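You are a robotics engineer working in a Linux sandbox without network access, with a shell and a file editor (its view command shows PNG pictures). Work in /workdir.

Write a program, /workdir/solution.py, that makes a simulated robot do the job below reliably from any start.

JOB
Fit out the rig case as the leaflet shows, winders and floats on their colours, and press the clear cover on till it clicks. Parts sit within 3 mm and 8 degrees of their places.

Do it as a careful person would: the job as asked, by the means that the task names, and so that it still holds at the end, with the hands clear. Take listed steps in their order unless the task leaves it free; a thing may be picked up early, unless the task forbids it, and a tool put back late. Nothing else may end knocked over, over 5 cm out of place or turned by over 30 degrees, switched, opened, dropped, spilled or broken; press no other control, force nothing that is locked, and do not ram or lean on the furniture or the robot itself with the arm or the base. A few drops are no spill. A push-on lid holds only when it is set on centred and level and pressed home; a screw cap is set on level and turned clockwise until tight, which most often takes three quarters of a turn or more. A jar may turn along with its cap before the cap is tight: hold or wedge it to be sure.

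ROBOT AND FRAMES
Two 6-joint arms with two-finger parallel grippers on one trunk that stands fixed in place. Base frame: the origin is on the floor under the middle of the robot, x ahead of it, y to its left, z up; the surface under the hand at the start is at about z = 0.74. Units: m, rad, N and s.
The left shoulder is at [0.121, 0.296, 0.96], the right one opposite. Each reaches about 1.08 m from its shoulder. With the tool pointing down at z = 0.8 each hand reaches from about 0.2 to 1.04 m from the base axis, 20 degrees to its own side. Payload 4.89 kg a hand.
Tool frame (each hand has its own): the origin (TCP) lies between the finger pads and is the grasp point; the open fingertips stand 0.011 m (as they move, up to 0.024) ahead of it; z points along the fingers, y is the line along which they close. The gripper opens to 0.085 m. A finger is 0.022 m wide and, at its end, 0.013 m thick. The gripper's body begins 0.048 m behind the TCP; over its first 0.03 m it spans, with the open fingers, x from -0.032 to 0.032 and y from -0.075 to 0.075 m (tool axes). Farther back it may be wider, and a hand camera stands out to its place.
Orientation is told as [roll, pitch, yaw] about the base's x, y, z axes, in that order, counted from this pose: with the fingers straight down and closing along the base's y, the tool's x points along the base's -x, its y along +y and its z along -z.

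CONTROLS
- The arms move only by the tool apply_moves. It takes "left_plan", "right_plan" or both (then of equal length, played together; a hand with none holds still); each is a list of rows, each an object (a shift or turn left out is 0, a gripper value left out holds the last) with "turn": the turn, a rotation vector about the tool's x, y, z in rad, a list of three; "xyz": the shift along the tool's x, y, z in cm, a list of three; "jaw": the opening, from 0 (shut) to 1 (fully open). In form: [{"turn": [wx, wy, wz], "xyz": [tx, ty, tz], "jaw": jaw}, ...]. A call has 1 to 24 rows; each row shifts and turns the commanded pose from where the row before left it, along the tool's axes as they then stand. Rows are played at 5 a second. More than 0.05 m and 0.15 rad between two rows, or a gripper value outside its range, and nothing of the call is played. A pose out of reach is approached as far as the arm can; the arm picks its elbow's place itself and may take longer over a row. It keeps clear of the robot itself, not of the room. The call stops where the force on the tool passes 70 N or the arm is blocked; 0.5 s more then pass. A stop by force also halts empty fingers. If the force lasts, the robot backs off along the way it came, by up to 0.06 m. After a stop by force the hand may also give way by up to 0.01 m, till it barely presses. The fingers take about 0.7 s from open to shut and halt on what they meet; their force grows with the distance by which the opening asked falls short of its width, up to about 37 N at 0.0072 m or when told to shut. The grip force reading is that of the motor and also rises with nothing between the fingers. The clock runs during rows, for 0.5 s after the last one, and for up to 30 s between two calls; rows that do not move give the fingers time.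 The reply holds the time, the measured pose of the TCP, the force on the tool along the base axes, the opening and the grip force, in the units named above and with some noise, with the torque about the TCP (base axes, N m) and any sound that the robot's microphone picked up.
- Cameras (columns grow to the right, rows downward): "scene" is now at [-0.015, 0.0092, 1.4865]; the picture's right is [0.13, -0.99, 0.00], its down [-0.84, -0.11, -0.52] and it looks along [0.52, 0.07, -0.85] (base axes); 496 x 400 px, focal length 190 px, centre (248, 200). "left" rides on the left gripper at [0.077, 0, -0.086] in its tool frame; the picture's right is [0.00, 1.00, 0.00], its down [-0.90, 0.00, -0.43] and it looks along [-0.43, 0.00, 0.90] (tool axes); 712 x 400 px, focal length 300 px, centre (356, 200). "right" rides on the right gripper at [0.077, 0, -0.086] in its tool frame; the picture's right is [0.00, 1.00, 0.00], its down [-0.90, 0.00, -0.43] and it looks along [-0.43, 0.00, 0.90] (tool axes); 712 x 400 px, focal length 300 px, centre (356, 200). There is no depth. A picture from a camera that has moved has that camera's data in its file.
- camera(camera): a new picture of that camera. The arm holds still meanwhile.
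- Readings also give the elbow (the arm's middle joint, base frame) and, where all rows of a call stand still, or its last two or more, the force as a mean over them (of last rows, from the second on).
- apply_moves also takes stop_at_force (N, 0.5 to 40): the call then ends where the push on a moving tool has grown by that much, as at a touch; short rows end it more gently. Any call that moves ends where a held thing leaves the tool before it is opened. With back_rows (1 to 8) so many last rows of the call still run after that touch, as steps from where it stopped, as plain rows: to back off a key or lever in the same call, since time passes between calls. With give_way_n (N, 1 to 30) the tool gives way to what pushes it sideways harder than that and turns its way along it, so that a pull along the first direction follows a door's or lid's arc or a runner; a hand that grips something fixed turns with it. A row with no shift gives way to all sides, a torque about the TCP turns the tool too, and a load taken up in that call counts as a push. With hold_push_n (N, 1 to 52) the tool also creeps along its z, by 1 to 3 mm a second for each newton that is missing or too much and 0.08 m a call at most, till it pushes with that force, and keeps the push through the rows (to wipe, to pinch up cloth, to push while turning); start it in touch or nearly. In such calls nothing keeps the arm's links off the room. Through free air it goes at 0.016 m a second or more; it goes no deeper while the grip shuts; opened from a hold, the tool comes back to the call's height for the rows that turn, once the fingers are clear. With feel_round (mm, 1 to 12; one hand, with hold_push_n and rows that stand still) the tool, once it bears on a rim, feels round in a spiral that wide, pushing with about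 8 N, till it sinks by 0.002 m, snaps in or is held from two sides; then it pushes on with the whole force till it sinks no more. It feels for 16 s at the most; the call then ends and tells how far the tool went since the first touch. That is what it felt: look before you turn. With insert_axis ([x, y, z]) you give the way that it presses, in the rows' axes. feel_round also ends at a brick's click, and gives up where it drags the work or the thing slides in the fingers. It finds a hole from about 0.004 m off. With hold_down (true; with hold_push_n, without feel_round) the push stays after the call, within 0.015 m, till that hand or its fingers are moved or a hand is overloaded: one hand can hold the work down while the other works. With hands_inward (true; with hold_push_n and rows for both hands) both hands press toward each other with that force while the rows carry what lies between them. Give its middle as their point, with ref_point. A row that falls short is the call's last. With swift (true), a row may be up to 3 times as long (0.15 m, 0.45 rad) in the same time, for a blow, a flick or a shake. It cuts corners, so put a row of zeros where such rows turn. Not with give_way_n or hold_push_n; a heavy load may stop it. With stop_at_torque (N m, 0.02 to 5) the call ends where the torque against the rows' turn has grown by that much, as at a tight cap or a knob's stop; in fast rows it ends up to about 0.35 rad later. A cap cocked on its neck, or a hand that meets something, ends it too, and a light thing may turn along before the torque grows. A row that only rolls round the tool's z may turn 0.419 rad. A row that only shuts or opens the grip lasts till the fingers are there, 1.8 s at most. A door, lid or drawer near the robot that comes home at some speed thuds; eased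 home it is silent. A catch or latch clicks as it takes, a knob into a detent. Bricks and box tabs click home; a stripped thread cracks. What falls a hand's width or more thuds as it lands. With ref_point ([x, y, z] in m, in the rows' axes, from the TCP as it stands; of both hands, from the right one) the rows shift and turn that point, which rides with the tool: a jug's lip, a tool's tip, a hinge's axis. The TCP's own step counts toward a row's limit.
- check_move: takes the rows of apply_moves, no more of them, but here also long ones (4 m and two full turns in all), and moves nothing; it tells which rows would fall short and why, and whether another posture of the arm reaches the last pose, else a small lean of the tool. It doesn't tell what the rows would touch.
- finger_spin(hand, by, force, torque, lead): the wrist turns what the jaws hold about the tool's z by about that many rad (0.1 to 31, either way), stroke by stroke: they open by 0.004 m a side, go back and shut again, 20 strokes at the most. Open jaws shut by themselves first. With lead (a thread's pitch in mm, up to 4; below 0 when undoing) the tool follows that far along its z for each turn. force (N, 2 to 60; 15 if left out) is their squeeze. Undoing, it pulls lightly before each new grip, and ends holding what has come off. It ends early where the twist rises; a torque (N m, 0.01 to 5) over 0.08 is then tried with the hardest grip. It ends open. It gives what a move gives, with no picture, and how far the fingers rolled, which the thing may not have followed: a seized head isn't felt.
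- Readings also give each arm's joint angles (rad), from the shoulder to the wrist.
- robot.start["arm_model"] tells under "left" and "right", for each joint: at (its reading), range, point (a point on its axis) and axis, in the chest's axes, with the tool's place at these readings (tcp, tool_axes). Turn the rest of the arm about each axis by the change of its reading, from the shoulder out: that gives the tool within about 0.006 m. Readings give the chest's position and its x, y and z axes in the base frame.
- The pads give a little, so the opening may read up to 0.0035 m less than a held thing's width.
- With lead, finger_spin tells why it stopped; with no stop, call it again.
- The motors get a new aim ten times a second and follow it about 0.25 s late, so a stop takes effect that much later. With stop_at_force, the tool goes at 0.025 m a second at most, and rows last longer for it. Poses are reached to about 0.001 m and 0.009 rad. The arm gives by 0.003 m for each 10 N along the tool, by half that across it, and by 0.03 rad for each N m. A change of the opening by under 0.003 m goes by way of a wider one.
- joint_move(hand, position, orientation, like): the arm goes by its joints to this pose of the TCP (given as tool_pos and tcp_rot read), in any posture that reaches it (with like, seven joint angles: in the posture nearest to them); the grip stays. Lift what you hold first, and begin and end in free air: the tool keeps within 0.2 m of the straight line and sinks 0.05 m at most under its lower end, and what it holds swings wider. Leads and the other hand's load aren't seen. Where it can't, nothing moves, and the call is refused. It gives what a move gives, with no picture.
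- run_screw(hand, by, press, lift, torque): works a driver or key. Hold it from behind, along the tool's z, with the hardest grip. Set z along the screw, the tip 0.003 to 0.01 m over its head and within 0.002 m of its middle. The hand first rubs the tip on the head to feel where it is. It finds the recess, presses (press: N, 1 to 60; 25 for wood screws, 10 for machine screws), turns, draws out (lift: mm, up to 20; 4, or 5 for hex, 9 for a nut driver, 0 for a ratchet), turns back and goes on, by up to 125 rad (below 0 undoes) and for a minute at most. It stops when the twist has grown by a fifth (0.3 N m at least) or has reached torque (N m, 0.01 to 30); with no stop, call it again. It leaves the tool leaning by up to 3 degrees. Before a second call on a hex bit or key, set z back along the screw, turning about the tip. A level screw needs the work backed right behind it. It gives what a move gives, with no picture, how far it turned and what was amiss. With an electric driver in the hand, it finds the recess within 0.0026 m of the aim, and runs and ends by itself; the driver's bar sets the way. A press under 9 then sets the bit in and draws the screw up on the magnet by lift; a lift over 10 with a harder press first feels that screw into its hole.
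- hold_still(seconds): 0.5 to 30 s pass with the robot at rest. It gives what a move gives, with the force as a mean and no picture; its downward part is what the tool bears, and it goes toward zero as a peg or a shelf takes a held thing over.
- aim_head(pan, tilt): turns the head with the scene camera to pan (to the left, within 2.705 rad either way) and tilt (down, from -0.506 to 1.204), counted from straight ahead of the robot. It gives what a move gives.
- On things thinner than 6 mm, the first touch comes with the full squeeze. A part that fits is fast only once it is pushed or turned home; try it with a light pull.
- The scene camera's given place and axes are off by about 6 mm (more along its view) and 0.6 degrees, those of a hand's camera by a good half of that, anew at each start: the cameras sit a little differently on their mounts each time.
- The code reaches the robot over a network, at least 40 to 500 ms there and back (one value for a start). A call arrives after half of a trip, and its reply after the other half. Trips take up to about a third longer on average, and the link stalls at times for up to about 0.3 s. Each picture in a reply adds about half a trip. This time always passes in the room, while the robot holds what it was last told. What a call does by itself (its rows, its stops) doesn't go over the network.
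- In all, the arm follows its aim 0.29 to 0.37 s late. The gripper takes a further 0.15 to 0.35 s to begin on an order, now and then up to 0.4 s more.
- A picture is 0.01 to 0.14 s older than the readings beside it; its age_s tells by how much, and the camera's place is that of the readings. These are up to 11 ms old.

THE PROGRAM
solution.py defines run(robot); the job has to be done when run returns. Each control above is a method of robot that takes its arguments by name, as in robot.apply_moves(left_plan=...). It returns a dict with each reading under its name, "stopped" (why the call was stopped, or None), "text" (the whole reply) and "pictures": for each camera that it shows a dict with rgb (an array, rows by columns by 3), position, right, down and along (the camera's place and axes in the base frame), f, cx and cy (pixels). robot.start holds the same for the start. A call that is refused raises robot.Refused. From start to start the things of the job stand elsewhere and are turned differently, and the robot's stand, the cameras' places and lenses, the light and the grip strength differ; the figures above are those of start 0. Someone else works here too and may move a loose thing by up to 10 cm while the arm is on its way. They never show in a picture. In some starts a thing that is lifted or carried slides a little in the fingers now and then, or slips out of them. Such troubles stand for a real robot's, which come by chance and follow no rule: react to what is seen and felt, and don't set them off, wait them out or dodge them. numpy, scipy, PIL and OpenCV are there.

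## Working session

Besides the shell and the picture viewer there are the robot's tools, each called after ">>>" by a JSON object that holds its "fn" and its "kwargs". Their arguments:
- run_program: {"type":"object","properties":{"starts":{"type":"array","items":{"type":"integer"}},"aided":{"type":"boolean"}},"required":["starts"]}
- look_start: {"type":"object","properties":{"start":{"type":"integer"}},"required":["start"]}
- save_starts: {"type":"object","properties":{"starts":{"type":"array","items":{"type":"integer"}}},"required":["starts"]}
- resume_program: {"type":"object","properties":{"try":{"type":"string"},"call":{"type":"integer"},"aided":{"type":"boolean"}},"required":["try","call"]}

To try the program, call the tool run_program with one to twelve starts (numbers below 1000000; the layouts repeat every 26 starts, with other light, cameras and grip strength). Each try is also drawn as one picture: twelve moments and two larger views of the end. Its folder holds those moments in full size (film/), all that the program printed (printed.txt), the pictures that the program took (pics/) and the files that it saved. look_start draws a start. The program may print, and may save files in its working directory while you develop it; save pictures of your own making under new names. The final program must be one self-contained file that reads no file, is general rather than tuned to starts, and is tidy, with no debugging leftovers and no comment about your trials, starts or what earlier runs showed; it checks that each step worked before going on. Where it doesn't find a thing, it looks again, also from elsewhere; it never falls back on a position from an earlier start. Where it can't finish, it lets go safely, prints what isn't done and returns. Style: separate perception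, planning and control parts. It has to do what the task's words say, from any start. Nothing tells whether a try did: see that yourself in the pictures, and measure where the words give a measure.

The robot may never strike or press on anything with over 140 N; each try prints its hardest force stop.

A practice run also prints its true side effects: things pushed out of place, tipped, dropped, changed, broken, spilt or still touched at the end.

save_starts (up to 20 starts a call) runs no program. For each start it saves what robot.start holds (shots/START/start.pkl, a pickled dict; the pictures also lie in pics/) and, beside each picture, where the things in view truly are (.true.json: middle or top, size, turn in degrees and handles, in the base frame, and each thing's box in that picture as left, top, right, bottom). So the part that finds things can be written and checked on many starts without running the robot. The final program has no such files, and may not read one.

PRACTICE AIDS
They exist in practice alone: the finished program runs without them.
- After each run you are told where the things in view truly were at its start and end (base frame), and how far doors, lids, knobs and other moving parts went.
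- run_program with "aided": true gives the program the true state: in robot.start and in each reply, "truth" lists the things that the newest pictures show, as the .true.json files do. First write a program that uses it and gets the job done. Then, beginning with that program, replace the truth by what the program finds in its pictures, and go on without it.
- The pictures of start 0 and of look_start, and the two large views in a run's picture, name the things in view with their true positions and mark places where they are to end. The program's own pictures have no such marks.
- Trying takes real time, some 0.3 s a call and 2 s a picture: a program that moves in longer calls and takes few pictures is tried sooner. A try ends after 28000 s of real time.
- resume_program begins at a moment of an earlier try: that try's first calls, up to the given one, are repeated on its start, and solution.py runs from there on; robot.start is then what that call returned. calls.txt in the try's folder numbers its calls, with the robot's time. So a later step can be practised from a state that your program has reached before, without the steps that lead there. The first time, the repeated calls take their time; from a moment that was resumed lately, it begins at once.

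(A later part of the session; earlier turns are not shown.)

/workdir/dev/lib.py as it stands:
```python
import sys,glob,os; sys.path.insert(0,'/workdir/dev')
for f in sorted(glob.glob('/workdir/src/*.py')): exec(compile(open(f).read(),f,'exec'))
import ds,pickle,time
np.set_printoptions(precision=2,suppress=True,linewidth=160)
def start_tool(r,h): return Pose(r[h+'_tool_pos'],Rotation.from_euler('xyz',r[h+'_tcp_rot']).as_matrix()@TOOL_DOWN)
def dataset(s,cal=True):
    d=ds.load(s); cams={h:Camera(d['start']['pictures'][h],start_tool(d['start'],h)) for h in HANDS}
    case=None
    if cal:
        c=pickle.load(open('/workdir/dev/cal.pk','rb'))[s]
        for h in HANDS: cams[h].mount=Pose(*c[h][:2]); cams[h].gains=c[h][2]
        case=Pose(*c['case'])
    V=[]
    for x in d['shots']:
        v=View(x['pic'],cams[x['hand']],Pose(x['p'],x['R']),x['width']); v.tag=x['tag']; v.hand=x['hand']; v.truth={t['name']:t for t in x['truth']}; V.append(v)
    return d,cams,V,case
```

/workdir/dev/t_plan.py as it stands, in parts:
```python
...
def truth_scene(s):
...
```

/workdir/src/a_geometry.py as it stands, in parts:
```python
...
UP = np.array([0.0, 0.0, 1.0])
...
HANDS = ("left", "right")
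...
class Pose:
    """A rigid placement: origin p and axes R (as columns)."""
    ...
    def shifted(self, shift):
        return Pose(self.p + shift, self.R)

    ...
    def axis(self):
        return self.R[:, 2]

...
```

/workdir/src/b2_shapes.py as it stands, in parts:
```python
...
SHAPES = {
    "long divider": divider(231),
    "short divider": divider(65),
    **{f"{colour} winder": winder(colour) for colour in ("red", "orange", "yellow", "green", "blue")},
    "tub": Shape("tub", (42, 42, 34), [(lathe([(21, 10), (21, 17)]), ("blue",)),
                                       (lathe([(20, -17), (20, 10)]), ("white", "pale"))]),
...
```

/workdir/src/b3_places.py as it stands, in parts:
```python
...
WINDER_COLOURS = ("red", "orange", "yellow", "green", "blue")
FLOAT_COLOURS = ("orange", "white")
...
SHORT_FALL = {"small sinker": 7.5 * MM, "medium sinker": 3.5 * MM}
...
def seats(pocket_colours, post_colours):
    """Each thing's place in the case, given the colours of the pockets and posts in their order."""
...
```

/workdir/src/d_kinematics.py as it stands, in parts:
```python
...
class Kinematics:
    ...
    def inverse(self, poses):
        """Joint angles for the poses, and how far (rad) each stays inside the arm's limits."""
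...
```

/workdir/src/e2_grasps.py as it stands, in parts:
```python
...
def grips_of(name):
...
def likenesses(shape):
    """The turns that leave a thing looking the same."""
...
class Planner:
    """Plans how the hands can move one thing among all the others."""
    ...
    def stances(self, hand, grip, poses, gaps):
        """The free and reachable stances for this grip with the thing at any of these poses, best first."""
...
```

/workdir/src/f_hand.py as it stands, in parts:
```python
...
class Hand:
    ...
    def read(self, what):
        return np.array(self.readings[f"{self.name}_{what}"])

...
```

```bash
cd /workdir; cat src/e2*.py src/f_*.py
```

```text
# ---------------------------------------------------------------- planning: grips and transfers

PAD = 11 * MM
STEEPEST = np.radians(58)
CHANGE_OF_HANDS = 2.0


class Grip:
    """A way to hold a thing: the tool's pose in the thing's frame, and the width between the pads.

    Made from the middle of the fingertips, the way the fingers point and the line they close on."""

    def __init__(self, tips, along, closing, width, cost=0.0):
        along = unit(along)
        self.tool = Pose(np.subtract(tips, fingertip_lead(width) * along),
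                         np.column_stack([np.cross(closing, along), closing, along]))
        self.width, self.cost = width, cost


def slanted_grips(shape):
    """Grips across a round thing that serve both where its axis is level and where it is upright."""
    radius, half = shape.size[0] / 2, shape.size[2] / 2
    for degrees, cost in ((45, 2.0), (38, 2.5), (52, 2.5), (33, 3.0), (57, 3.0)):
        sine, cosine = np.sin(np.radians(degrees)), np.cos(np.radians(degrees))
        for low, extra in ((2 * MM, 0.0), (4.5 * MM, 2.0)):
            across = min(radius - low - PAD * cosine, PAD * cosine)
            height = -2 * MM if shape.kind == "float" else low - half + PAD * sine
            for side in (1, -1):
                yield Grip([across, 0, height], [sine, 0, -cosine], [0, side, 0], 2 * radius, cost + extra)


@functools.cache
def grips_of(name):
    shape = SHAPES[name]
    top, width = shape.size[2] / 2, shape.size[1]
    if shape.kind == "winder":
        grips = [Grip([-height * MM, 0, 0], [1, 0, 0], UP, shape.size[2], cost)
                 for height, cost in ((5, 0), (10, 1.5), (14, 3))]
    else:
        heights = {"divider": [top - 18 * MM, top - 12 * MM], "cover": [top - 14 * MM], "tub": [4 * MM, 7 * MM],
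                   "sinker": [top - 23 * MM, top - 20 * MM], "float": [-3 * MM, 0]}[shape.kind]
        shifts = {"long divider": (0, 20, -20, 40, -40), "short divider": (0, 10, -10)}.get(name, (0,))
        grips = [Grip([shift * MM, 0, height], -UP, [0, 1, 0], 16 * MM if name == "cover" else width,
                      1.5 * rank + abs(shift) / 15)
                 for rank, height in enumerate(heights) for shift in shifts]
    return sorted(grips + (list(slanted_grips(shape)) if shape.round else []), key=lambda grip: grip.cost)


def likenesses(shape):
    """The turns that leave a thing looking the same."""
    count = 24 if shape.round else 2
    turns = list(yawed(np.arange(count) * 2 * np.pi / count))
    if shape.kind == "winder":
        turns += [axes @ turn([np.pi, 0, 0]) for axes in turns]
    return [Pose(R=axes) for axes in turns]


def plumbed(shape, pose):
    """The same pose of a round thing, with its x pointing as far down as it can."""
    if not shape.round or abs(pose.axis[2]) > 0.995:
        return pose
    across = unit(np.cross(UP, pose.axis))
    return Pose(pose.p, np.column_stack([np.cross(across, pose.axis), across, pose.axis]))


class Stance:
    """Where the tool stands to take or leave a thing, and how far the fingers open there."""

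    def __init__(self, thing, tool, opening, joints, cost):
        self.thing, self.tool, self.opening, self.joints, self.cost = thing, tool, opening, joints, cost


class Transfer:
    """One hand's way of taking a thing and leaving it elsewhere."""

    def __init__(self, hand, grip, take, leave):
        self.hand, self.grip, self.take, self.leave = hand, grip, take, leave
        self.cost = grip.cost + take.cost + leave.cost + 0.1 * abs(take.joints[5] - leave.joints[5])


class Planner:
    """Plans how the hands can move one thing among all the others."""

    TAKE_GAPS, LEAVE_GAPS = (9, 6, 4, 2.5), (4, 2.5, 1.5)

    def __init__(self, arms, scene, name):
        self.arms, self.scene, self.name, self.shape = arms, scene, name, SHAPES[name]
        self.terrain = Terrain(obstacles(scene, [name]))
        self.refused = []

    def doubt(self, hand, tool):
        """The cost of being like poses that the robot has found out of reach."""
        alike = [other for name, other in self.refused if name == hand
                 and np.linalg.norm(other.p - tool.p) < 0.02 and angle_between(other.axis, tool.axis) < 0.15]
        return sum(np.inf if angle_between(other.R[:, 0], tool.R[:, 0]) < 0.4 else 2.0 for other in alike)

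    def stances(self, hand, grip, poses, gaps):
        """The free and reachable stances for this grip with the thing at any of these poses, best first."""
        arm, terrain, width = self.arms[hand], self.terrain, round(grip.width / MM)
        things = [plumbed(self.shape, pose) @ likeness for pose in poses for likeness in likenesses(self.shape)]
        pairs = [(thing, thing @ grip.tool) for thing in things]
        pairs = [(thing, tool) for thing, tool in pairs if -tool.axis[2] > np.cos(STEEPEST)
                 and abs(tool.R[2, 1]) < 0.8 and terrain.room(tool.outward(hand_surface(width)))]
        if not pairs:
            return []
        joints, room = arm.inverse([tool for _, tool in pairs] + [tool.shifted(0.09 * UP) for _, tool in pairs])
        joints, slack = joints[:len(pairs)], np.minimum(*np.split(room, 2))
        found = []
        for (thing, tool), q, free, clear in zip(pairs, joints, slack, terrain.clears_wrist(arm.forward(joints)[2])):
            if free < 0.04 or not clear:
                continue
            rooms = [(terrain.room(tool.outward(hand_surface(round(width + 2 * gap)))), gap) for gap in gaps]
            cost, gap = min((4 / margin + 6 / gap if margin else np.inf, gap) for margin, gap in rooms)
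            cost += 3 * angle_between(tool.axis, -UP) + 8 * max(0, 0.25 - free) + 0.15 * abs(q[5]) + self.doubt(hand, tool)
            if np.isfinite(cost):
                found.append(Stance(thing, tool, min(grip.width + 2 * gap * MM, FULL_OPENING), q, cost))
        return sorted(found, key=lambda stance: stance.cost)

    def transfer(self, start, goals):
        """The best way to bring the thing from one pose to any of the goals, or None."""
        best, least = None, np.inf
        for grip in grips_of(self.name):
            for rank, hand in enumerate(self.arms):
                if grip.cost + CHANGE_OF_HANDS * rank + 3.5 > least:
                    break
                takes = self.stances(hand, grip, [start], self.TAKE_GAPS)
                leaves = self.stances(hand, grip, goals, self.LEAVE_GAPS) if takes else []
                for take, leave in itertools.product(takes[:8], leaves[:8]):
                    transfer = Transfer(hand, grip, take, leave)
                    if transfer.cost + CHANGE_OF_HANDS * rank < least:
                        best, least = transfer, transfer.cost + CHANGE_OF_HANDS * rank
        return best

    def free_spots(self, near):
        """Points on the flat of the board or table with room all round, the handiest first."""
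        scene = self.scene
        known = [scene.board.outward(BOARD.points), scene.case.outward(CASE_BLOCK)] + scene.bodies()
        if scene.leaflet is not None:
            known.append(scene.leaflet.outward(block(LEAFLET_WIDTH / MM, 0, 0, 0)))
        hull = cv2.convexHull(np.vstack(known)[:, :2].astype(np.float32))
        grid = floor_grid(hull.min((0, 1)), hull.max((0, 1)), 0, 0.01).reshape(-1, 3)
        grid = grid[[cv2.pointPolygonTest(hull, (float(x), float(y)), True) > 0.03 for x, y, _ in grid]]
        grid[:, 2] = self.terrain.level(self.terrain.heights, grid)
        radii = np.arange(3, 60, 3) * MM
        rings = self.terrain.level(self.terrain.heights, grid[:, None, None] + np.multiply.outer(radii, circle(72)))
        steps = rings - grid[:, None, None, 2]
        blocked = (steps > MM).any(2) | ((steps < -MM).any(2) & (radii < self.shape.size[0] / 2 + 8 * MM))
        room = np.where(blocked.any(1), radii[blocked.argmax(1)], radii[-1])
        cost = np.linalg.norm((grid - near)[:, :2], axis=1) - 8 * room
        usable = (grid[:, 2] < BOARD_TOP + MM) & (room > self.shape.size[0] / 2 + 10 * MM)
        spots = []
        for spot in grid[usable][np.argsort(cost[usable])]:
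            if all(np.linalg.norm(spot - other) > 0.05 for other in spots):
                spots.append(spot)
        return spots

    def standing_at(self, spot):
        axes = upright(self.shape)
        yaws = np.arange(8) * np.pi / 8 if self.shape.kind == "winder" else [0.0]
        return [Pose(spot + self.shape.depth(axes) * UP, yawed(yaw) @ axes) for yaw in yaws]

    def stopover(self, start, seat):
        """A way to stand the thing on a free spot from which it can be brought to its seat, or None."""
        found = []
        for spot in self.free_spots((start.p + seat.p) / 2)[:12]:
            transfer = self.transfer(start, self.standing_at(spot))
            onward = transfer and self.transfer(transfer.leave.thing, [seat])
            if onward:
                found.append((transfer.cost + onward.cost + 0.5 * len(found), transfer))
            if len(found) == 3:
                break
        return min(found, key=lambda pair: pair[0])[1] if found else None


# ---------------------------------------------------------------- control: one hand

TRAVEL_HEIGHT = TABLE + 0.092
MOST_ROWS = 24


class Setback(Exception):
    """A step didn't work out; the job looks again and goes on from what it finds."""


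def rows_through(start, poses):
    """The rows that lead the tool from the start through these poses."""
    steps = [a.inverse() @ b for a, b in zip([start] + poses, poses)]
    return [{"xyz": (100 * step.p).tolist(), "turn": turn_vector(step.R).tolist()} for step in steps]


def straight(start, shift, step):
    count = max(1, int(np.ceil(np.linalg.norm(shift) / step)))
    return [start.shifted(shift * (k + 1) / count) for k in range(count)]


class Hand:
    """An arm with its gripper and camera. The hands share one dict of the latest readings."""

    def __init__(self, robot, name, readings):
        self.robot, self.name, self.readings = robot, name, readings
        chest = Pose(readings["chest position"], np.array(readings["chest axes"]).T)
        self.arm = Kinematics(readings["arm_model"][name], chest)
        self.camera = Camera(readings["pictures"][name], self.tool)
        self.side = 1 if name == "left" else -1
        self.aim = self.tool
        self.load = np.zeros((0, 3))
        self.parked = False

    def read(self, what):
        return np.array(self.readings[f"{self.name}_{what}"])

    @property
    def tool(self):
        return Pose(self.read("tool_pos"), Rotation.from_euler("xyz", self.read("tcp_rot")).as_matrix() @ TOOL_DOWN)

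    @property
    def opening(self):
        return float(self.read("gripper_width"))

    def look(self):
        return View(self.robot.camera(camera=self.name)["pictures"][self.name], self.camera, self.tool, self.opening)

    def play(self, rows, **options):
        """Play the rows; False if the robot stopped short."""
        self.parked = False
        for first in range(0, len(rows), MOST_ROWS):
            reply = self.robot.apply_moves(**{f"{self.name}_plan": rows[first:first + MOST_ROWS]}, **options)
            self.readings.update(reply)
            if reply["stopped"]:
                return False
        return True

    def follow(self, poses, rest=2):
        """Move through free air. The robot's commanded pose is kept track of in self.aim."""
        arrived = self.play(rows_through(self.aim, poses) + [{}] * rest)
        tool = self.tool
        miss = np.r_[tool.p - poses[-1].p, turn_vector(tool.R @ poses[-1].R.T)]
        close = arrived and np.linalg.norm(miss[:3]) < 2 * MM and np.linalg.norm(miss[3:]) < 0.015
        self.aim = poses[-1].nudged(0.15 * miss) if close else tool
        if not arrived:
            raise Setback(f"the {self.name} hand was stopped on its way")

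    def lower(self, goal, force, step):
        """Line up over the goal and go down to it in short steps; False if a touch ended that."""
        over = Pose([*goal.p[:2], self.aim.p[2]], goal.R)
        miss = np.r_[over.p - self.aim.p, turn_vector(over.R @ self.aim.R.T)]
        if np.linalg.norm(miss[:3]) > 0.4 * MM or np.linalg.norm(miss[3:]) > 0.004:
            count = int(max(np.linalg.norm(miss[:3]) / 0.01, np.linalg.norm(miss[3:]) / 0.05)) + 1
            self.follow([self.aim.nudged(miss * (k + 1) / count) for k in range(count)], rest=1)
        arrived = self.play(rows_through(self.aim, straight(over, goal.p - over.p, step)), stop_at_force=force)
        self.aim = goal if arrived else Pose([*goal.p[:2], self.tool.p[2]], goal.R)
        return arrived

    def set_opening(self, opening):
        self.play([{"jaw": float(np.clip(opening / FULL_OPENING, 0, 1))}, {}])

    def raised(self, pose):
        """The pose, lifted if need be till hand and load pass over everything."""
        lowest = pose.outward(np.vstack([hand_corners(0.02), self.load]))[:, 2].min()
        return pose.shifted(max(0.0, TRAVEL_HEIGHT - lowest) * UP)

    def rise(self):
        shift = self.raised(self.aim).p - self.aim.p
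        if shift[2] > 3 * MM:
            self.follow(straight(self.aim, shift, 0.012), rest=1)

    def route(self, waypoints):
        """Poses at travel height from where the hand is over each of the waypoints."""
        poses, joints = [self.raised(self.aim)], self.read("joint angles")[self.arm.live]
        for waypoint in map(self.raised, waypoints):
            poses += map(self.raised, self.arm.path(poses[-1], joints, waypoint))
            joints = self.arm.inverse([waypoint])[0][0]
        return poses

    def in_reach(self, poses):
        """Whether the robot itself finds these poses within reach, in this order."""
        picked = np.unique(np.linspace(0, len(poses) - 1, MOST_ROWS).round().astype(int))
        rows = rows_through(self.aim, [poses[k] for k in picked])
        try:
            return "every row is in reach" in self.robot.check_move(**{f"{self.name}_plan": rows})["text"]
        except self.robot.Refused:
            return False

    def way_to(self, goal):
        """A checked route to over the goal, straight or else bent away from the robot; or None."""
        if self.arm.inverse([self.raised(goal)])[1][0] < 0.03:
            return None
        middle = (self.tool.p + goal.p) / 2
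        detour = Pose([max(middle[0], 0.42), middle[1], max(middle[2], 0.9)], TOOL_DOWN)
        for waypoints in ([goal], [detour, goal]):
            poses = self.route(waypoints)
            if self.in_reach(poses + [goal]):
                return poses[1:]
        return None

    def travel(self, goal):
        """Go up and across to over the goal; False, with no move made, if there is no way."""
        self.rise()
        poses = self.way_to(goal)
        if poses is not None:
            self.follow(poses, rest=3)
        return poses is not None

    def park(self):
        if not self.parked:
            self.parked = self.travel(Pose([0.4, 0.38 * self.side, 1.4], TOOL_DOWN))
```

```bash
cd /workdir; cat src/g_*.py src/h_*.py dev/wrap.py; cat dev/t_plan.py dev/rp.py
```

```text
# ---------------------------------------------------------------- control: looking round

LOOK_DOWN = 0.44
OVERVIEWS = ((0.5, 0.22, 0.25), (0.42, 0.15, LOOK_DOWN), (0.45, 0.45, 0.3))
CALIBRATION_VIEWS = ((0.0, 0.3, 0.0), (1.5, 0.1, 0.06), (1.5, 0.2, -0.08), (0.0, 0.0, 0.08),
                     (-1.5, 0.2, 0.08), (-1.5, 0.0, -0.06))
SURE = {"winder": 0.6, "tub": 0.55, "float": 0.42, "sinker": 0.38, "divider": 0.45, "cover": 0.45}


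def leaning(yaw, pitch):
    return yawed(yaw) @ turn([0, pitch, 0]) @ TOOL_DOWN


def camera_at(hand, place, axes):
    """The tool pose with these axes that brings the hand's camera to this place."""
    return Pose(place - axes @ hand.camera.mount.p, axes)


class Lookout:
    """Takes the hand cameras round and keeps the scene up to date."""

    def __init__(self, hands):
        self.hands, self.scene = hands, Scene()
        self.calibrated = {}
        self.hand = hands["right"]

    def use(self, hand):
        """Make this the working hand; the other one gets out of its way."""
        for other in self.hands.values():
            if other is not hand:
                other.park()
        self.hand = hand
        return hand

    def view_from(self, hand, poses):
        """A list with the view from the first of these poses that the hand gets to, or an empty one."""
        for pose in list(itertools.compress(poses, hand.arm.inverse(poses)[1] > 0.1))[:8]:
            if self.use(hand).travel(pose):
                return [hand.look()]
        return []

    def ready_hands(self):
        return sorted(self.calibrated.values(), key=lambda hand: hand is not self.hand)

    def overview(self, hand, stations):
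        return [view for x, y, pitch in stations for view in
                self.view_from(hand, [camera_at(hand, [x, y * hand.side, TABLE + 0.51], leaning(0, pitch))])]

    def case_views(self, hand):
        """Views of the case from all round."""
        case, views = self.scene.case, []
        for yaw, pitch, aside in CALIBRATION_VIEWS:
            poses = []
            for spin in (0, 0.4, -0.4):
                axes = leaning(wrap(2 * case.yaw + np.pi) / 2 + yaw + spin, pitch)
                right, down, along = (axes @ hand.camera.mount.R).T
                poses.append(camera_at(hand, case.p - 0.22 * along + 0.04 * down + aside * right, axes))
            views += self.view_from(hand, poses)
        return views

    def calibrate(self, hand):
        """Refine the hand camera's mount and white balance on the empty case, and read its colours."""
        scene = self.scene
        for _ in range(3):
            views = self.case_views(hand)
            if len(views) < 4:
                return
            guesses = [fit_case([view], [spot_case([view], *around(scene.case.p, 0.13))])[0] for view in views]
            scene.case = guesses[-1]
            if all(np.linalg.norm(guess.p - scene.case.p) < 0.018 and abs(wrap(guess.yaw - scene.case.yaw)) < 0.06
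                   for guess in guesses):
                case, score = fit_case(views, guesses, calibrate=True)
                print("calibrated", hand.name, len(views), round(score, 2))  #DBG
                if score > 0.7:
                    hand.camera.gains = white_balance(views, case)
                    scene.case, scene.seats = case, seats(*read_colours(views, case))
                    self.calibrated[hand.name] = hand
                    return
                hand.camera.mount = hand.camera.given

    def get_bearings(self):
        """Find the case and the board, calibrate the cameras, and survey the table."""
        scene, overviews = self.scene, []
        for stations in (OVERVIEWS[:2], OVERVIEWS[2:]):
            for hand in (self.hands["right"], self.hands["left"]):
                views = self.overview(hand, stations)
                overviews += views
                if scene.case is None:
                    fits = [fit_case([view], [spot_case([view], *WORK_AREA)])[::-1] for view in views]
                    print("case", [round(f[0], 2) for f in fits])  #DBG
                    score, case = best_of(fits)
                    scene.case = case if score > 0.4 else None
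                if scene.case is not None and hand.name not in self.calibrated:
                    self.calibrate(hand)
            scene.board = find_board(overviews) if self.calibrated else None
            if scene.board is not None:
                break
        else:
            return False
        views = self.survey(scene.board.p, 0.3)
        scene.leaflet = find_leaflet(overviews + views, scene.board)
        scene.assign(["cover"], scene.search(overviews, ["cover"], *WORK_AREA))
        for name, place in HOLDERS.items():
            scene.assign([name], [(*scene.refit(name, views, scene.board @ Pose(place)), name)])
        for kinds in (("winder", "tub"), ("float",), ("sinker",)):
            names = [name for name in SHAPES if SHAPES[name].kind in kinds]
            scene.assign(names, scene.search(views, names, *around(scene.board.p, 0.32)))
        return True

    def survey(self, middle, radius):
        """Views from straight above that cover this radius round a point."""
        spread = radius - 0.13
        offsets = ((-0.45, 0.75), (0.4, 0.75), (1.0, 0.6), (1.0, -0.7), (0.4, -0.85), (-0.45, -0.85))
        if spread < 0.05:
            spread, offsets = 0.06, ((-0.5, 1.0), (1.0, 0.0), (-0.5, -1.0))
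        views = []
        for offset in offsets:
            x, y = middle[:2] + spread * np.array(offset)
            for hand in self.ready_hands():
                place = [max(x, 0.27), y, TABLE + 0.36]
                taken = self.view_from(hand, [camera_at(hand, place, leaning(yaw, LOOK_DOWN)) for yaw in (0, 0.6, -0.6)])
                views += taken
                if taken:
                    break
        return views

    def close_views(self, point, facings):
        """Two views from close over the point, taken from well apart and near these yaws."""
        for hand in self.ready_hands():
            views = []
            for facing in facings:
                yaws = sorted(np.arange(-np.pi, np.pi, np.pi / 8), key=lambda yaw: abs(wrap(yaw - facing)))
                poses = [Pose([point[0] + ahead, point[1], TABLE + 0.125], leaning(yaw, 0))
                         for ahead in (0, 0.025, 0.05) for yaw in yaws]
                views += self.view_from(hand, [pose for pose in poses if all(
                    angle_between(pose.R[:, 0], view.tool.R[:, 0]) > 1.1 for view in views)])
            if len(views) == len(facings):
                return views
        return []

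    def examine(self, name, guess):
        """Look closely for the thing near this pose; returns the views if it is there."""
        scene = self.scene
        facing = wrap(2 * guess.yaw) / 2 if not SHAPES[name].round else 0.0
        views = self.close_views(guess.p, (facing - 0.7, facing + 0.7))
        if not views:
            return []
        fits = scene.search(views, [name], *around(guess.p, 0.03)) + [(*scene.refit(name, views, guess), name)]
        score, pose, _ = best_of([fit for fit in fits if not scene.taken(fit[1].p, [name])] + [(0, None, name)])
        note("examine", name, score, pose)  #DBG
        if score < SURE[SHAPES[name].kind]:
            return []
        scene.poses[name] = pose
        scene.refresh(views, pose.p, name)
        return views

    def locate(self, name):
        """Find the thing where it was last seen, else nearby, else anywhere; returns close views of it."""
        scene = self.scene
        last = scene.poses.pop(name, None)
        views = self.examine(name, last) if last is not None else []
        areas = ([] if last is None else [(last.p, 0.14)]) + [(scene.board.p, 0.32), (scene.case.p, 0.32)]
        for middle, radius in areas:
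            if views:
                break
            fits = scene.search(self.survey(middle, radius), [name], *around(middle, radius))
            for score, pose, _ in ranked(fits)[:3]:
                if not views and score > 0.7 * FOUND[SHAPES[name].kind]:
                    views = self.examine(name, pose)
        return views

    def track_case(self, view, hidden=()):
        """Update the case's pose from a view; False if the view doesn't show it well enough."""
        scene = self.scene
        bodies = scene.bodies() + list(hidden)
        case, score = fit_case([view], [scene.case], bodies)
        if score < 0.6:
            case, score = max((case, score), fit_case([view], [spot_case([view], *around(case.p, 0.13))], hidden),
                              key=lambda fit: fit[1])
        note("case", "case", score, case)  #DBG
        if score > 0.45:
            scene.move_case(case)
        return score > 0.45


# ---------------------------------------------------------------- control: the job

ENTRY = {"short divider": 44 * MM, "cover": 45 * MM}


class Job:
    def __init__(self, robot):
        readings = dict(robot.start)
        self.hands = {name: Hand(robot, name, readings) for name in HANDS}
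        self.lookout = Lookout(self.hands)
        self.scene = self.lookout.scene

    def plan(self, name):
        """A transfer that the robot finds within reach, and whether it ends at the seat."""
        scene = self.scene
        planner = Planner({hand.name: hand.arm for hand in self.lookout.ready_hands()}, scene, name)
        start, seat = scene.poses[name], (scene.case @ scene.seats[name]).shifted(SHORT_FALL.get(name, 0) * UP)
        for _ in range(14):
            direct = planner.transfer(start, [seat])
            transfer = direct or (planner.stopover(start, seat) if SHAPES[name].round else None)
            if transfer is None:
                break
            hand = self.lookout.use(self.hands[transfer.hand])
            short = [stance.tool for stance in (transfer.take, transfer.leave) if hand.way_to(stance.tool) is None]
            print("   plan", transfer.hand, bool(direct), round(transfer.cost, 1), transfer.grip.cost, "refused", len(short))  #DBG
            if not short:
                return transfer, direct is not None
            planner.refused += [(hand.name, tool) for tool in short]
        return None, False

    def take(self, name, transfer):
        """Grip the thing and lift it; returns its pose in the hand."""
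        scene, hand, shape = self.scene, self.hands[transfer.hand], SHAPES[name]
        goal = transfer.take.tool
        hand.set_opening(transfer.take.opening)
        if not hand.travel(goal):
            raise Setback("no way to it")
        score, pose = scene.refit(name, [hand.look()], scene.poses[name])
        note("confirm", name, score, pose)  #DBG
        if score < 0.6 * SURE[shape.kind]:
            raise Setback("it isn't where it was")
        if not (hand.lower(goal.shifted(0.02 * UP), 4, 5 * MM) and hand.lower(goal, 3, 2.5 * MM)):
            raise Setback("the fingers touched something on the way down")
        held = hand.tool.inverse() @ transfer.take.thing
        held.p[1] = transfer.grip.tool.inverse().p[1]
        hand.set_opening(0)
        print("   width", hand.opening, transfer.grip.width, hand.read("gripper_force"))  #DBG
        if abs(hand.opening - transfer.grip.width) > 2 * MM:
            raise Setback("the grip has the wrong width")
        hand.look()  #DBG
        note("gripped", name, 0, hand.tool @ held)  #DBG
        hand.load = held.outward(bulk(name))
        hand.rise()
        return held

    def let_go(self, hand, opening):
        hand.set_opening(opening)
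        hand.load = np.zeros((0, 3))
        hand.rise()

    def insert(self, name, transfer, held):
        scene, hand, shape = self.scene, self.hands[transfer.hand], SHAPES[name]
        place = scene.case.inverse() @ transfer.leave.thing
        aim = lambda: scene.case @ place @ held.inverse()
        hand.travel(aim())
        for height in (None, ENTRY.get(name, 24 * MM)):
            if height:
                hand.lower(aim().shifted(height * UP), 4, 5 * MM)
            view = hand.look()
            note("held", name, 0, hand.tool @ held)  #DBG
            self.lookout.track_case(view, [(hand.tool @ held).outward(points) for points, _ in shape.pieces])
        extra = 0 if name in SHORT_FALL else 25 * MM if name == "cover" else 3 * MM
        free = hand.lower(aim().shifted(-extra * UP), 5, 1.2 * MM)
        print("   inserted", free, (hand.tool.p - aim().p) * 1000, hand.read("force"), hand.read("torque"))  #DBG
        if name == "cover":
            hand.look()  #DBG
            for force in (15, 25, 38):  #DBG
                hand.lower(hand.aim.shifted(-0.02 * UP), force, 1 * MM)  #DBG
                print("   pressed", force, (hand.tool.p - aim().p) * 1000, hand.read("force"), hand.readings["text"][:200], hand.readings["text"][-200:])  #DBG
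                hand.look()  #DBG
                note("pressed", name, 0, hand.tool @ held)  #DBG
        scene.poses[name] = hand.tool @ held
        self.let_go(hand, transfer.leave.opening)
        hand.look()  #DBG
        note("left", name, 0, scene.poses[name])  #DBG
        scene.seated.append(name)
        scene.move_case(scene.case)

    def set_down(self, name, transfer, held):
        hand = self.hands[transfer.hand]
        goal = transfer.leave.thing @ held.inverse()
        hand.travel(goal)
        hand.look()  #DBG
        note("held", name, 0, hand.tool @ held)  #DBG
        hand.lower(goal.shifted(6 * MM * UP), 4, 4 * MM)
        free = hand.lower(goal.shifted(-1.2 * MM * UP), 2, 0.6 * MM)
        print("   set down", free, (hand.tool.p - goal.p) * 1000)  #DBG
        self.scene.poses[name] = transfer.leave.thing
        self.let_go(hand, transfer.leave.opening)

    def fit_part(self, name):
        scene = self.scene
        for _ in range(4):
            try:
                if not self.lookout.locate(name):
                    print(name, "not found")  #DBG
                    return False
                transfer, direct = self.plan(name)
                if transfer is None:
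                    print(name, "no plan")  #DBG
                    return False
                held = self.take(name, transfer)
                if direct:
                    self.insert(name, transfer, held)
                    return True
                self.set_down(name, transfer, held)
            except Setback as setback:
                print(f"{name}: {setback}")
                hand = self.lookout.hand
                if len(hand.load):
                    scene.poses[name] = Pose([*hand.tool.p[:2], TABLE + 0.02])
                    hand.look()  #DBG
                    note("lost", name, 0, hand.tool)  #DBG
                self.let_go(hand, hand.opening + 0.008)
        return False

    def do(self):
        """Returns the names of the things that aren't in place."""
        if not self.lookout.get_bearings():
            return list(SHAPES)
        for name, pose in self.scene.poses.items(): note("survey", name, 0, pose)  #DBG
        return [name for name in SHAPES if not self.fit_part(name)]


def run(robot):
    job = Job(robot)
    undone = job.do()
    job.lookout.hand.park()
    print("Not done: " + ", ".join(undone) if undone else "The rig case is fitted out and closed.")


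import pickle, traceback, time
np.set_printoptions(precision=2, suppress=True, linewidth=200)
_log = []; _truth = {}; _T = {"n": 0}
_names = {"spare hook tub": "tub", "clear cover": "cover"}
def note(what, name, score, pose):
    t = _truth.get(name)
    if pose is None: print(f"  [{_T['n']}]", what, name, "none"); return
    o = f"  [{_T['n']}] {what} {name} {score:.2f} at {(pose.p*1000).round(1)} tilt {np.degrees(np.arccos(np.clip(pose.axis[2],-1,1))):.1f} yaw {np.degrees(pose.yaw):.1f}"
    if t: o += f" | err {((pose.p-t['centre'])*1000).round(1)} true tilt {t['tilt']} yaw {t['yaw']}"
    print(o)
class _Rec:
    def __init__(s, r): s.r = r; s.start = r.start; s.Refused = r.Refused; s.keep("start", {}, r.start)
    def keep(s, m, k, rep):
        d = dict(rep)
        if d.get("pictures"): d["pictures"] = {c: {**p, "rgb": cv2.imencode(".png", np.asarray(p["rgb"]))[1]} for c, p in d["pictures"].items()}
        for t in d.get("truth") or []: _truth[_names.get(t["name"], t["name"].replace("rig ", ""))] = t
        _log.append((m, k, d)); _T["n"] = len(_log) - 1
        if m == "apply_moves" and (rep["stopped"] and "stop_at_force" not in k): print(f"  [{_T['n']}] STOP", rep["stopped"])
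        if m == "apply_moves":
            for key in rep:
                if "sound" in key or "hear" in key: print(f"  [{_T['n']}] SOUND", rep[key])
    def __getattr__(s, m):
        def f(**k):
            rep = getattr(s.r, m)(**k); s.keep(m, k, rep); return rep
        return f
_run = run
def run(robot):
    import builtins
    out = open("log.txt", "w"); real = builtins.print
    def both(*a, **k):
        real(*a, file=out, flush=True)
        if not str(a[0]).startswith((" ", "ca")): real(*a)
    globals()["print"] = both
    try: _run(_Rec(robot))
    except Exception: both("CRASH " + traceback.format_exc()[-1500:])
    finally:
        pickle.dump(_log, open("log.pk", "wb")); both(" cpu", round(time.process_time()))
exec(open('/workdir/dev/lib.py').read())
import json
def myname(n): return {'spare hook tub':'tub','clear cover':'cover'}.get(n,n.replace('rig ',''))
F=pickle.load(open('dev/fits.pk','rb'))
F={(s%26,n):v for (s,n),v in F.items()}
def truth_scene(s):
    T={}
    for f in glob.glob(f'shots/{s}/pics/*.true.json'):
        for t in json.load(open(f))['things']: T[t['name']]=t
    sc=Scene(); L=lambda t:level_pose(*t['centre'][:2],TABLE,np.radians(t['yaw']))
    sc.case=L(T['rig case']); sc.board=L(T['case parts board']) if 'case parts board' in T else L(T['long divider'])@Pose([0,-0.02,0]); sc.leaflet=L(T['case leaflet'])@Pose([0,-0.095,0]) if 'case leaflet' in T else None
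    for n,t in T.items():
        m=myname(n)
        if m not in SHAPES: continue
        if (s,m) in F: sc.poses[m]=Pose(*F[s,m]); continue
        R=yawed(np.radians(t['yaw'])); sh=SHAPES[m]
        if t['tilt'] and sh.kind!='winder':
            best=None
            for a in np.radians(np.arange(0,360,5)):
                A=yawed(a)@turn([0,np.radians(t['tilt']),0]); q=sc.off_board(np.array(t['centre'])+A[:,2]*0.02)
                if best is None or q>best[0]: best=q,A
            R=best[1]
        elif sh.kind=='winder': R=R@turn([0,np.radians(90-t['tilt']),0])
        sc.poses[m]=Pose(t['centre'],R)
    st=pickle.load(open(f'shots/{s}/start.pkl','rb'))
    chest=Pose(st['chest position'],np.array(st['chest axes']).T)
    return sc,{h:Kinematics(st['arm_model'][h],chest) for h in HANDS}
if __name__=='__main__':
  S=seats(WINDER_COLOURS,FLOAT_COLOURS)
  for s in [int(a) for a in sys.argv[1:]] or range(26):
    sc,K=truth_scene(s); o=''; t0=time.process_time()
    for n in SHAPES:
        if n not in sc.poses: o+=f' {n[:3]}:-'; continue
        P=Planner(K,sc,n); seat=(sc.case@S[n]).shifted(SHORT_FALL.get(n,0)*UP); t=P.transfer(sc.poses[n],[seat]); tag=''
        if not t: t=P.stopover(sc.poses[n],seat); tag='*'
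        if not t: o+=f' {n}:NONE!!'
        else:
            o+=f" {n[:3]}{tag}:{t.hand[0]}{t.cost:.0f}"+(f"(g{t.grip.cost:.1f})" if t.grip.cost else '')
            if t.hand!=list(K)[0]: K=dict(reversed(K.items()))
        sc.poses[n]=seat
    print(s,o,f'{time.process_time()-t0:.0f}s',flush=True)
exec(open('/workdir/dev/lib.py').read())
def load_log(run):
    d=glob.glob(f'/workdir/runs/{run}*')[0]
    L=pickle.load(open(d+'/log.pk','rb'))
    for m,k,r in L:
        for p in (r.get('pictures') or {}).values(): p['png']=p['rgb']; p['rgb']=None
    return L
def pic(L,i,c=None):
    r=L[i][2]['pictures']; p=dict(r[c or L[i][1]['camera']]); p['rgb']=cv2.imdecode(p['png'],1); return p
_w=open('/workdir/dev/wrap.py').read(); exec(_w[:_w.index('class _Rec')])
class Done(Exception): pass
class Replay:
    class Refused(Exception): pass
    def __init__(s,L,upto=None): s.L=L; s.i=0; s.upto=upto or len(L)-1; s.start=s.rep(0)
    def rep(s,i):
        d=dict(s.L[i][2])
        if d.get('pictures'): d['pictures']={c:pic(s.L,i,c) for c in d['pictures']}
        for t in d.get("truth") or []: _truth[_names.get(t["name"], t["name"].replace("rig ", ""))] = t
        _T['n']=i; return d
    def __getattr__(s,m):
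        def f(**k):
            s.i+=1
            if s.i>s.upto: raise Done()
            if s.L[s.i][0]!=m: print('DIVERGED at',s.i,m,s.L[s.i][0]); raise Done()
            return s.rep(s.i)
        return f
def replay(run,upto=None):
    L=load_log(run); job=Job(Replay(L,upto))
    try: job.do()
    except Done: pass
    return job,L
def reading(L,i):
    while 'left_tool_pos' not in L[i][2]: i-=1
    return L[i][2]
def view_at(L,i,cams):
    h=L[i][1]['camera']; r=reading(L,i); v=View(pic(L,i),cams[h],start_tool(r,h),r[h+'_gripper_width']); v.hand=h; v.i=i
    v.truth={_names.get(t["name"], t["name"].replace("rig ", "")):t for t in L[i][2].get('truth',[])}; return v
```

```bash
cd /workdir; ls -la runs/014*; ls runs; cat dev/lib.py dev/ds.py; cat dev/t_reach3.py
```

```text
runs/014_start0:
total 1260
drwxr-xr-x  4 agent agent    4096 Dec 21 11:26 .
drwxr-xr-x 32 agent agent    4096 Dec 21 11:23 ..
-rw-r--r--  1 agent agent    9871 Jan  1  1970 calls.txt
drwxr-xr-x  2 agent agent    4096 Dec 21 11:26 film
-rw-r--r--  1 agent agent 1058929 Jan  1  1970 film.png
drwxr-xr-x  2 agent agent    4096 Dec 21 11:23 pics
-rw-r--r--  1 agent agent       0 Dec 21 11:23 printed.txt
-rw-r--r--  1 agent agent  118967 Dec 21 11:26 reach.pk
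-rw-r--r--  1 agent agent   77398 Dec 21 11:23 solution.py

runs/014_start1:
total 1268
drwxr-xr-x  4 agent agent    4096 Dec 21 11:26 .
drwxr-xr-x 32 agent agent    4096 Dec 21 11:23 ..
-rw-r--r--  1 agent agent    9892 Jan  1  1970 calls.txt
drwxr-xr-x  2 agent agent    4096 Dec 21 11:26 film
-rw-r--r--  1 agent agent 1069521 Jan  1  1970 film.png
drwxr-xr-x  2 agent agent    4096 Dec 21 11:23 pics
-rw-r--r--  1 agent agent       0 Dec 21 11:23 printed.txt
-rw-r--r--  1 agent agent  118652 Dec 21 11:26 reach.pk
-rw-r--r--  1 agent agent   77398 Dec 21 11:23 solution.py

runs/014_start2:
total 1160
drwxr-xr-x  4 agent agent   4096 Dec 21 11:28 .
drwxr-xr-x 32 agent agent   4096 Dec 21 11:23 ..
-rw-r--r--  1 agent agent  10020 Jan  1  1970 calls.txt
drwxr-xr-x  2 agent agent   4096 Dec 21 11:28 film
-rw-r--r--  1 agent agent 955505 Jan  1  1970 film.png
drwxr-xr-x  2 agent agent   4096 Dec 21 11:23 pics
-rw-r--r--  1 agent agent      0 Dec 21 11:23 printed.txt
-rw-r--r--  1 agent agent 121321 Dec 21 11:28 reach.pk
-rw-r--r--  1 agent agent  77398 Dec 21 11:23 solution.py
002_start1
004_start0
005_start0
006_start0
006_start24
006_start5
007_start0
007_start3
008_start24
009_start27
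009_start43
010_start27
011_start26
011_start28
011_start30
011_start31
011_start34
011_start38
011_start39
011_start40
011_start41
011_start48
011_start50
012_start0
012_start1
013_start0
013_start7
014_start0
014_start1
014_start2
import sys,glob,os; sys.path.insert(0,'/workdir/dev')
for f in sorted(glob.glob('/workdir/src/*.py')): exec(compile(open(f).read(),f,'exec'))
import ds,pickle,time
np.set_printoptions(precision=2,suppress=True,linewidth=160)
def start_tool(r,h): return Pose(r[h+'_tool_pos'],Rotation.from_euler('xyz',r[h+'_tcp_rot']).as_matrix()@TOOL_DOWN)
def dataset(s,cal=True):
    d=ds.load(s); cams={h:Camera(d['start']['pictures'][h],start_tool(d['start'],h)) for h in HANDS}
    case=None
    if cal:
        c=pickle.load(open('/workdir/dev/cal.pk','rb'))[s]
        for h in HANDS: cams[h].mount=Pose(*c[h][:2]); cams[h].gains=c[h][2]
        case=Pose(*c['case'])
    V=[]
    for x in d['shots']:
        v=View(x['pic'],cams[x['hand']],Pose(x['p'],x['R']),x['width']); v.tag=x['tag']; v.hand=x['hand']; v.truth={t['name']:t for t in x['truth']}; V.append(v)
    return d,cams,V,case
import pickle,glob,numpy as np,cv2
def runs():
    return {int(f.split('start')[1].split('/')[0]):f for f in sorted(glob.glob('/workdir/runs/009_*/data.pk')+glob.glob('/workdir/runs/011_*/data.pk'))}
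_c={}
def load(s):
    if s not in _c: _c[s]=pickle.load(open(runs()[s],'rb'))
    return _c[s]
def mont(ims,cols,out,w=None,labels=None):
    if w: ims=[cv2.resize(i,(w,int(i.shape[0]*w/i.shape[1])),interpolation=cv2.INTER_AREA if w<i.shape[1] else cv2.INTER_CUBIC) for i in ims]
    h=max(i.shape[0] for i in ims); w=max(i.shape[1] for i in ims)
    W=np.zeros((-(-len(ims)//cols)*h,cols*w,3),np.uint8)
    for k,i in enumerate(ims):
        i=np.ascontiguousarray(i)
        if i.ndim==2: i=np.dstack([i]*3)
        i=i.astype(np.uint8).copy()
        if labels: cv2.putText(i,str(labels[k]),(2,12),0,0.42,(255,255,0),1)
        W[k//cols*h:k//cols*h+i.shape[0],k%cols*w:k%cols*w+i.shape[1]]=i
    cv2.imwrite(out,W[...,::-1])
__name__='x'; exec(open('/workdir/dev/t_reach2.py').read())
Y=np.array([d[1] for d in D]); J=np.array([d[3] for d in D]); A=np.array([d[8] for d in D]); Q=np.array([d[6] for d in D])
def seg(a,b): return a[:,None]+np.linspace(0,1,9)[:,None]*(b-a)[:,None]
T=lambda p:np.array([d[4].outward(p)*d[5] for d in D])
own={'fore':seg(J[:,2],J[:,3]),'w34':seg(J[:,3],J[:,4]),'w45':seg(J[:,4],J[:,5]),'hand':seg(J[:,5],T([0,0,-0.05])),'cam':T([0.08,0,-0.1])[:,None],'j3':J[:,3:4],'j4':J[:,4:5],'j5':J[:,5:6]}
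def dseg(P,a,b):
    a=np.broadcast_to(a,(len(P),3))[:,None]; b=np.broadcast_to(b,(len(P),3))[:,None]; t=(((P-a)*(b-a)).sum(2)/np.maximum(((b-a)**2).sum(2),1e-9)).clip(0,1)
    return np.linalg.norm(P-a-t[...,None]*(b-a),axis=2).min(1)
obs={}
for z in (0.7,0.75,0.8,0.85,0.9):
  for x in (0,0.06): obs[f'bar{x},{z}']=(np.array([x,-0.5,z]),np.array([x,0.5,z]))
obs['base']=(np.array([0.06,0.42,0.8]),np.array([0.06,0.42,1.0]))
obs['col']=(np.array([0,0,0.5]),np.array([0,0,1.5]))
obs['shoulder']=(J[:,0],J[:,1]); obs['upper']=(J[:,1],J[:,2]+J[:,1]-J[:,0])
obs['osh']=(np.array([0.06,-0.42,0.96]),np.array([0.04,-0.285,0.96]))
obs['oup']=(np.array([0.04,-0.285,0.96]),np.array([-0.03,-0.26,1.38]))
obs['ofore']=(np.array([-0.01,-0.39,1.38]),np.array([0.3,-0.39,1.6]))
Fs={(a,b):dseg(own[a],*obs[b]) for a in own for b in obs}
Fs['q2']=np.pi-Q[:,2]; Fs['q4']=np.pi-Q[:,4]; Fs['q4b']=Q[:,4]
bad=Y>0; left=np.ones(len(Y),bool)
for it in range(8):
    best=None
    for k,f in Fs.items():
        o=np.argsort(f); gain=np.cumsum(np.where(left[o],np.where(bad[o],1,-1.5),0)); i=gain.argmax()
        if best is None or gain[i]>best[0]: best=gain[i],k,f[o[i]]
    hit=left&(Fs[best[1]]<=best[2]); print(best[1],round(best[2],3),'catches',collections.Counter(Y[hit].tolist())); left&=~hit
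    print('   left bad',(bad&left).sum(),'of',left.sum())
np.set_printoptions(precision=2)
for i in np.flatnonzero(bad&left)[:45]:
    d=D[i]; print(Y[i],d[2],'z',d[4].axis*d[5],'cam',T([0.08,0,-0.1])[i],'q',d[6][2:5],re.sub('.*?\(row','',d[7])[:75].replace('the arm would meet',''))
```

```bash
cd /workdir; cat > dev/t_why.py <<'EOF'
__name__='x'; exec(open('/workdir/dev/t_plan.py').read())
S=seats(WINDER_COLOURS,FLOAT_COLOURS)
for s,target in [(1,'tub'),(2,'tub'),(2,'orange float'),(2,'white float'),(6,'white float'),(14,'medium sinker'),(14,'white float'),(15,'medium sinker'),(15,'large sinker'),(16,'large sinker'),(17,'medium sinker'),(18,'medium sinker'),(22,'tub')]:
    sc,K=truth_scene(s)
    for n in SHAPES:
        seat=(sc.case@S[n]).shifted(SHORT_FALL.get(n,0)*UP)
        if n==target: break
        sc.poses[n]=seat
    P=Planner(K,sc,n); st=sc.poses[n]
    print(s,n,'start',st.p.round(3),'axis',st.axis.round(2),'seat',seat.p.round(3))
    for h in HANDS:
        a=[len(P.stances(h,g,[st],P.TAKE_GAPS)) for g in grips_of(n)]; b=[len(P.stances(h,g,[seat],P.LEAVE_GAPS)) for g in grips_of(n)]
        g=grips_of(n)[0]
        q,room=K[h].inverse([seat@l@g.tool for l in likenesses(SHAPES[n])]); q2,room2=K[h].inverse([Pose(st.p)@l@g.tool for l in likenesses(SHAPES[n])])
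        print('   ',h,'take',a[:2],sum(a[2:]),'leave',b[:2],sum(b[2:]),'room seat',room.max().round(2),'room start',room2.max().round(2))
EOF
python3 dev/t_why.py
```

```text
1 tub start [0.68 0.35 0.76] axis [0.01 0.   1.  ] seat [ 0.4  -0.22  0.76]
    left take [0, 0] 0 leave [12, 12] 0 room seat 0.5 room start 0.67
    right take [0, 0] 0 leave [11, 11] 0 room seat 0.43 room start -1.0
2 tub start [0.21 0.09 0.76] axis [-0.3  -0.02  0.95] seat [ 0.31 -0.33  0.76]
    left take [0, 0] 0 leave [10, 10] 0 room seat 0.35 room start -0.02
    right take [0, 0] 0 leave [0, 0] 0 room seat -0.09 room start -0.02
2 orange float start [0.36 0.2  0.78] axis [-0.01 -0.05  1.  ] seat [ 0.24 -0.3   0.77]
    left take [23, 23] 281 leave [0, 0] 0 room seat -0.03 room start 0.36
    right take [23, 24] 270 leave [0, 0] 0 room seat -0.44 room start 0.55
2 white float start [0.27 0.04 0.78] axis [-0.08 -0.04  1.  ] seat [ 0.24 -0.34  0.77]
    left take [23, 23] 322 leave [0, 0] 0 room seat -0.06 room start 0.44
    right take [23, 23] 334 leave [0, 0] 0 room seat -0.57 room start 0.44
6 white float start [0.2  0.18 0.77] axis [0. 0. 1.] seat [ 0.24 -0.36  0.77]
    left take [0, 0] 53 leave [0, 0] 0 room seat -0.03 room start -0.1
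    right take [0, 0] 58 leave [0, 0] 0 room seat -0.58 room start -0.09
14 medium sinker start [ 0.31 -0.15  0.75] axis [-0.12 -0.98  0.13] seat [ 0.25 -0.25  0.77]
    left take [0, 0] 0 leave [23, 23] 0 room seat 0.16 room start 0.64
    right take [0, 0] 0 leave [0, 0] 0 room seat -0.16 room start 0.34
14 white float start [0.18 0.   0.77] axis [0. 0. 1.] seat [ 0.28 -0.39  0.77]
    left take [0, 0] 0 leave [15, 15] 0 room seat 0.17 room start -0.2
    right take [0, 0] 0 leave [0, 0] 0 room seat -0.43 room start -0.2
15 medium sinker start [0.21 0.07 0.75] axis [-0.81  0.3   0.51] seat [ 0.31 -0.29  0.77]
    left take [0, 0] 0 leave [23, 23] 0 room seat 0.43 room start -0.12
    right take [0, 0] 0 leave [0, 0] 0 room seat 0.02 room start -0.12
15 large sinker start [0.25 0.4  0.74] axis [0.06 1.   0.03] seat [ 0.32 -0.25  0.77]
    left take [0, 0] 0 leave [23, 23] 0 room seat 0.5 room start -0.78
    right take [0, 0] 0 leave [23, 23] 0 room seat 0.18 room start -0.06
16 large sinker start [0.22 0.21 0.76] axis [0. 0. 1.] seat [ 0.25 -0.13  0.77]
    left take [0, 0] 0 leave [23, 23] 0 room seat 0.24 room start -0.09
    right take [0, 0] 0 leave [23, 23] 0 room seat 0.24 room start 0.01
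17 medium sinker start [ 0.54 -0.16  0.75] axis [ 0.71 -0.71  0.  ] seat [ 0.59 -0.25  0.77]
    left take [0, 0] 0 leave [23, 23] 0 room seat 0.2 room start 0.43
    right take [0, 0] 0 leave [23, 23] 0 room seat 0.77 room start 0.79
18 medium sinker start [ 0.56 -0.1   0.75] axis [-0. -1.  0.] seat [ 0.45 -0.22  0.77]
    left take [0, 0] 0 leave [23, 23] 0 room seat 0.45 room start 0.5
    right take [0, 0] 0 leave [23, 23] 0 room seat 0.52 room start 0.71
22 tub start [0.18 0.08 0.76] axis [0. 0. 1.] seat [ 0.34 -0.39  0.76]
    left take [0, 0] 0 leave [10, 10] 0 room seat 0.19 room start -0.22
    right take [0, 0] 0 leave [0, 9] 0 room seat 0.04 room start -0.22
```

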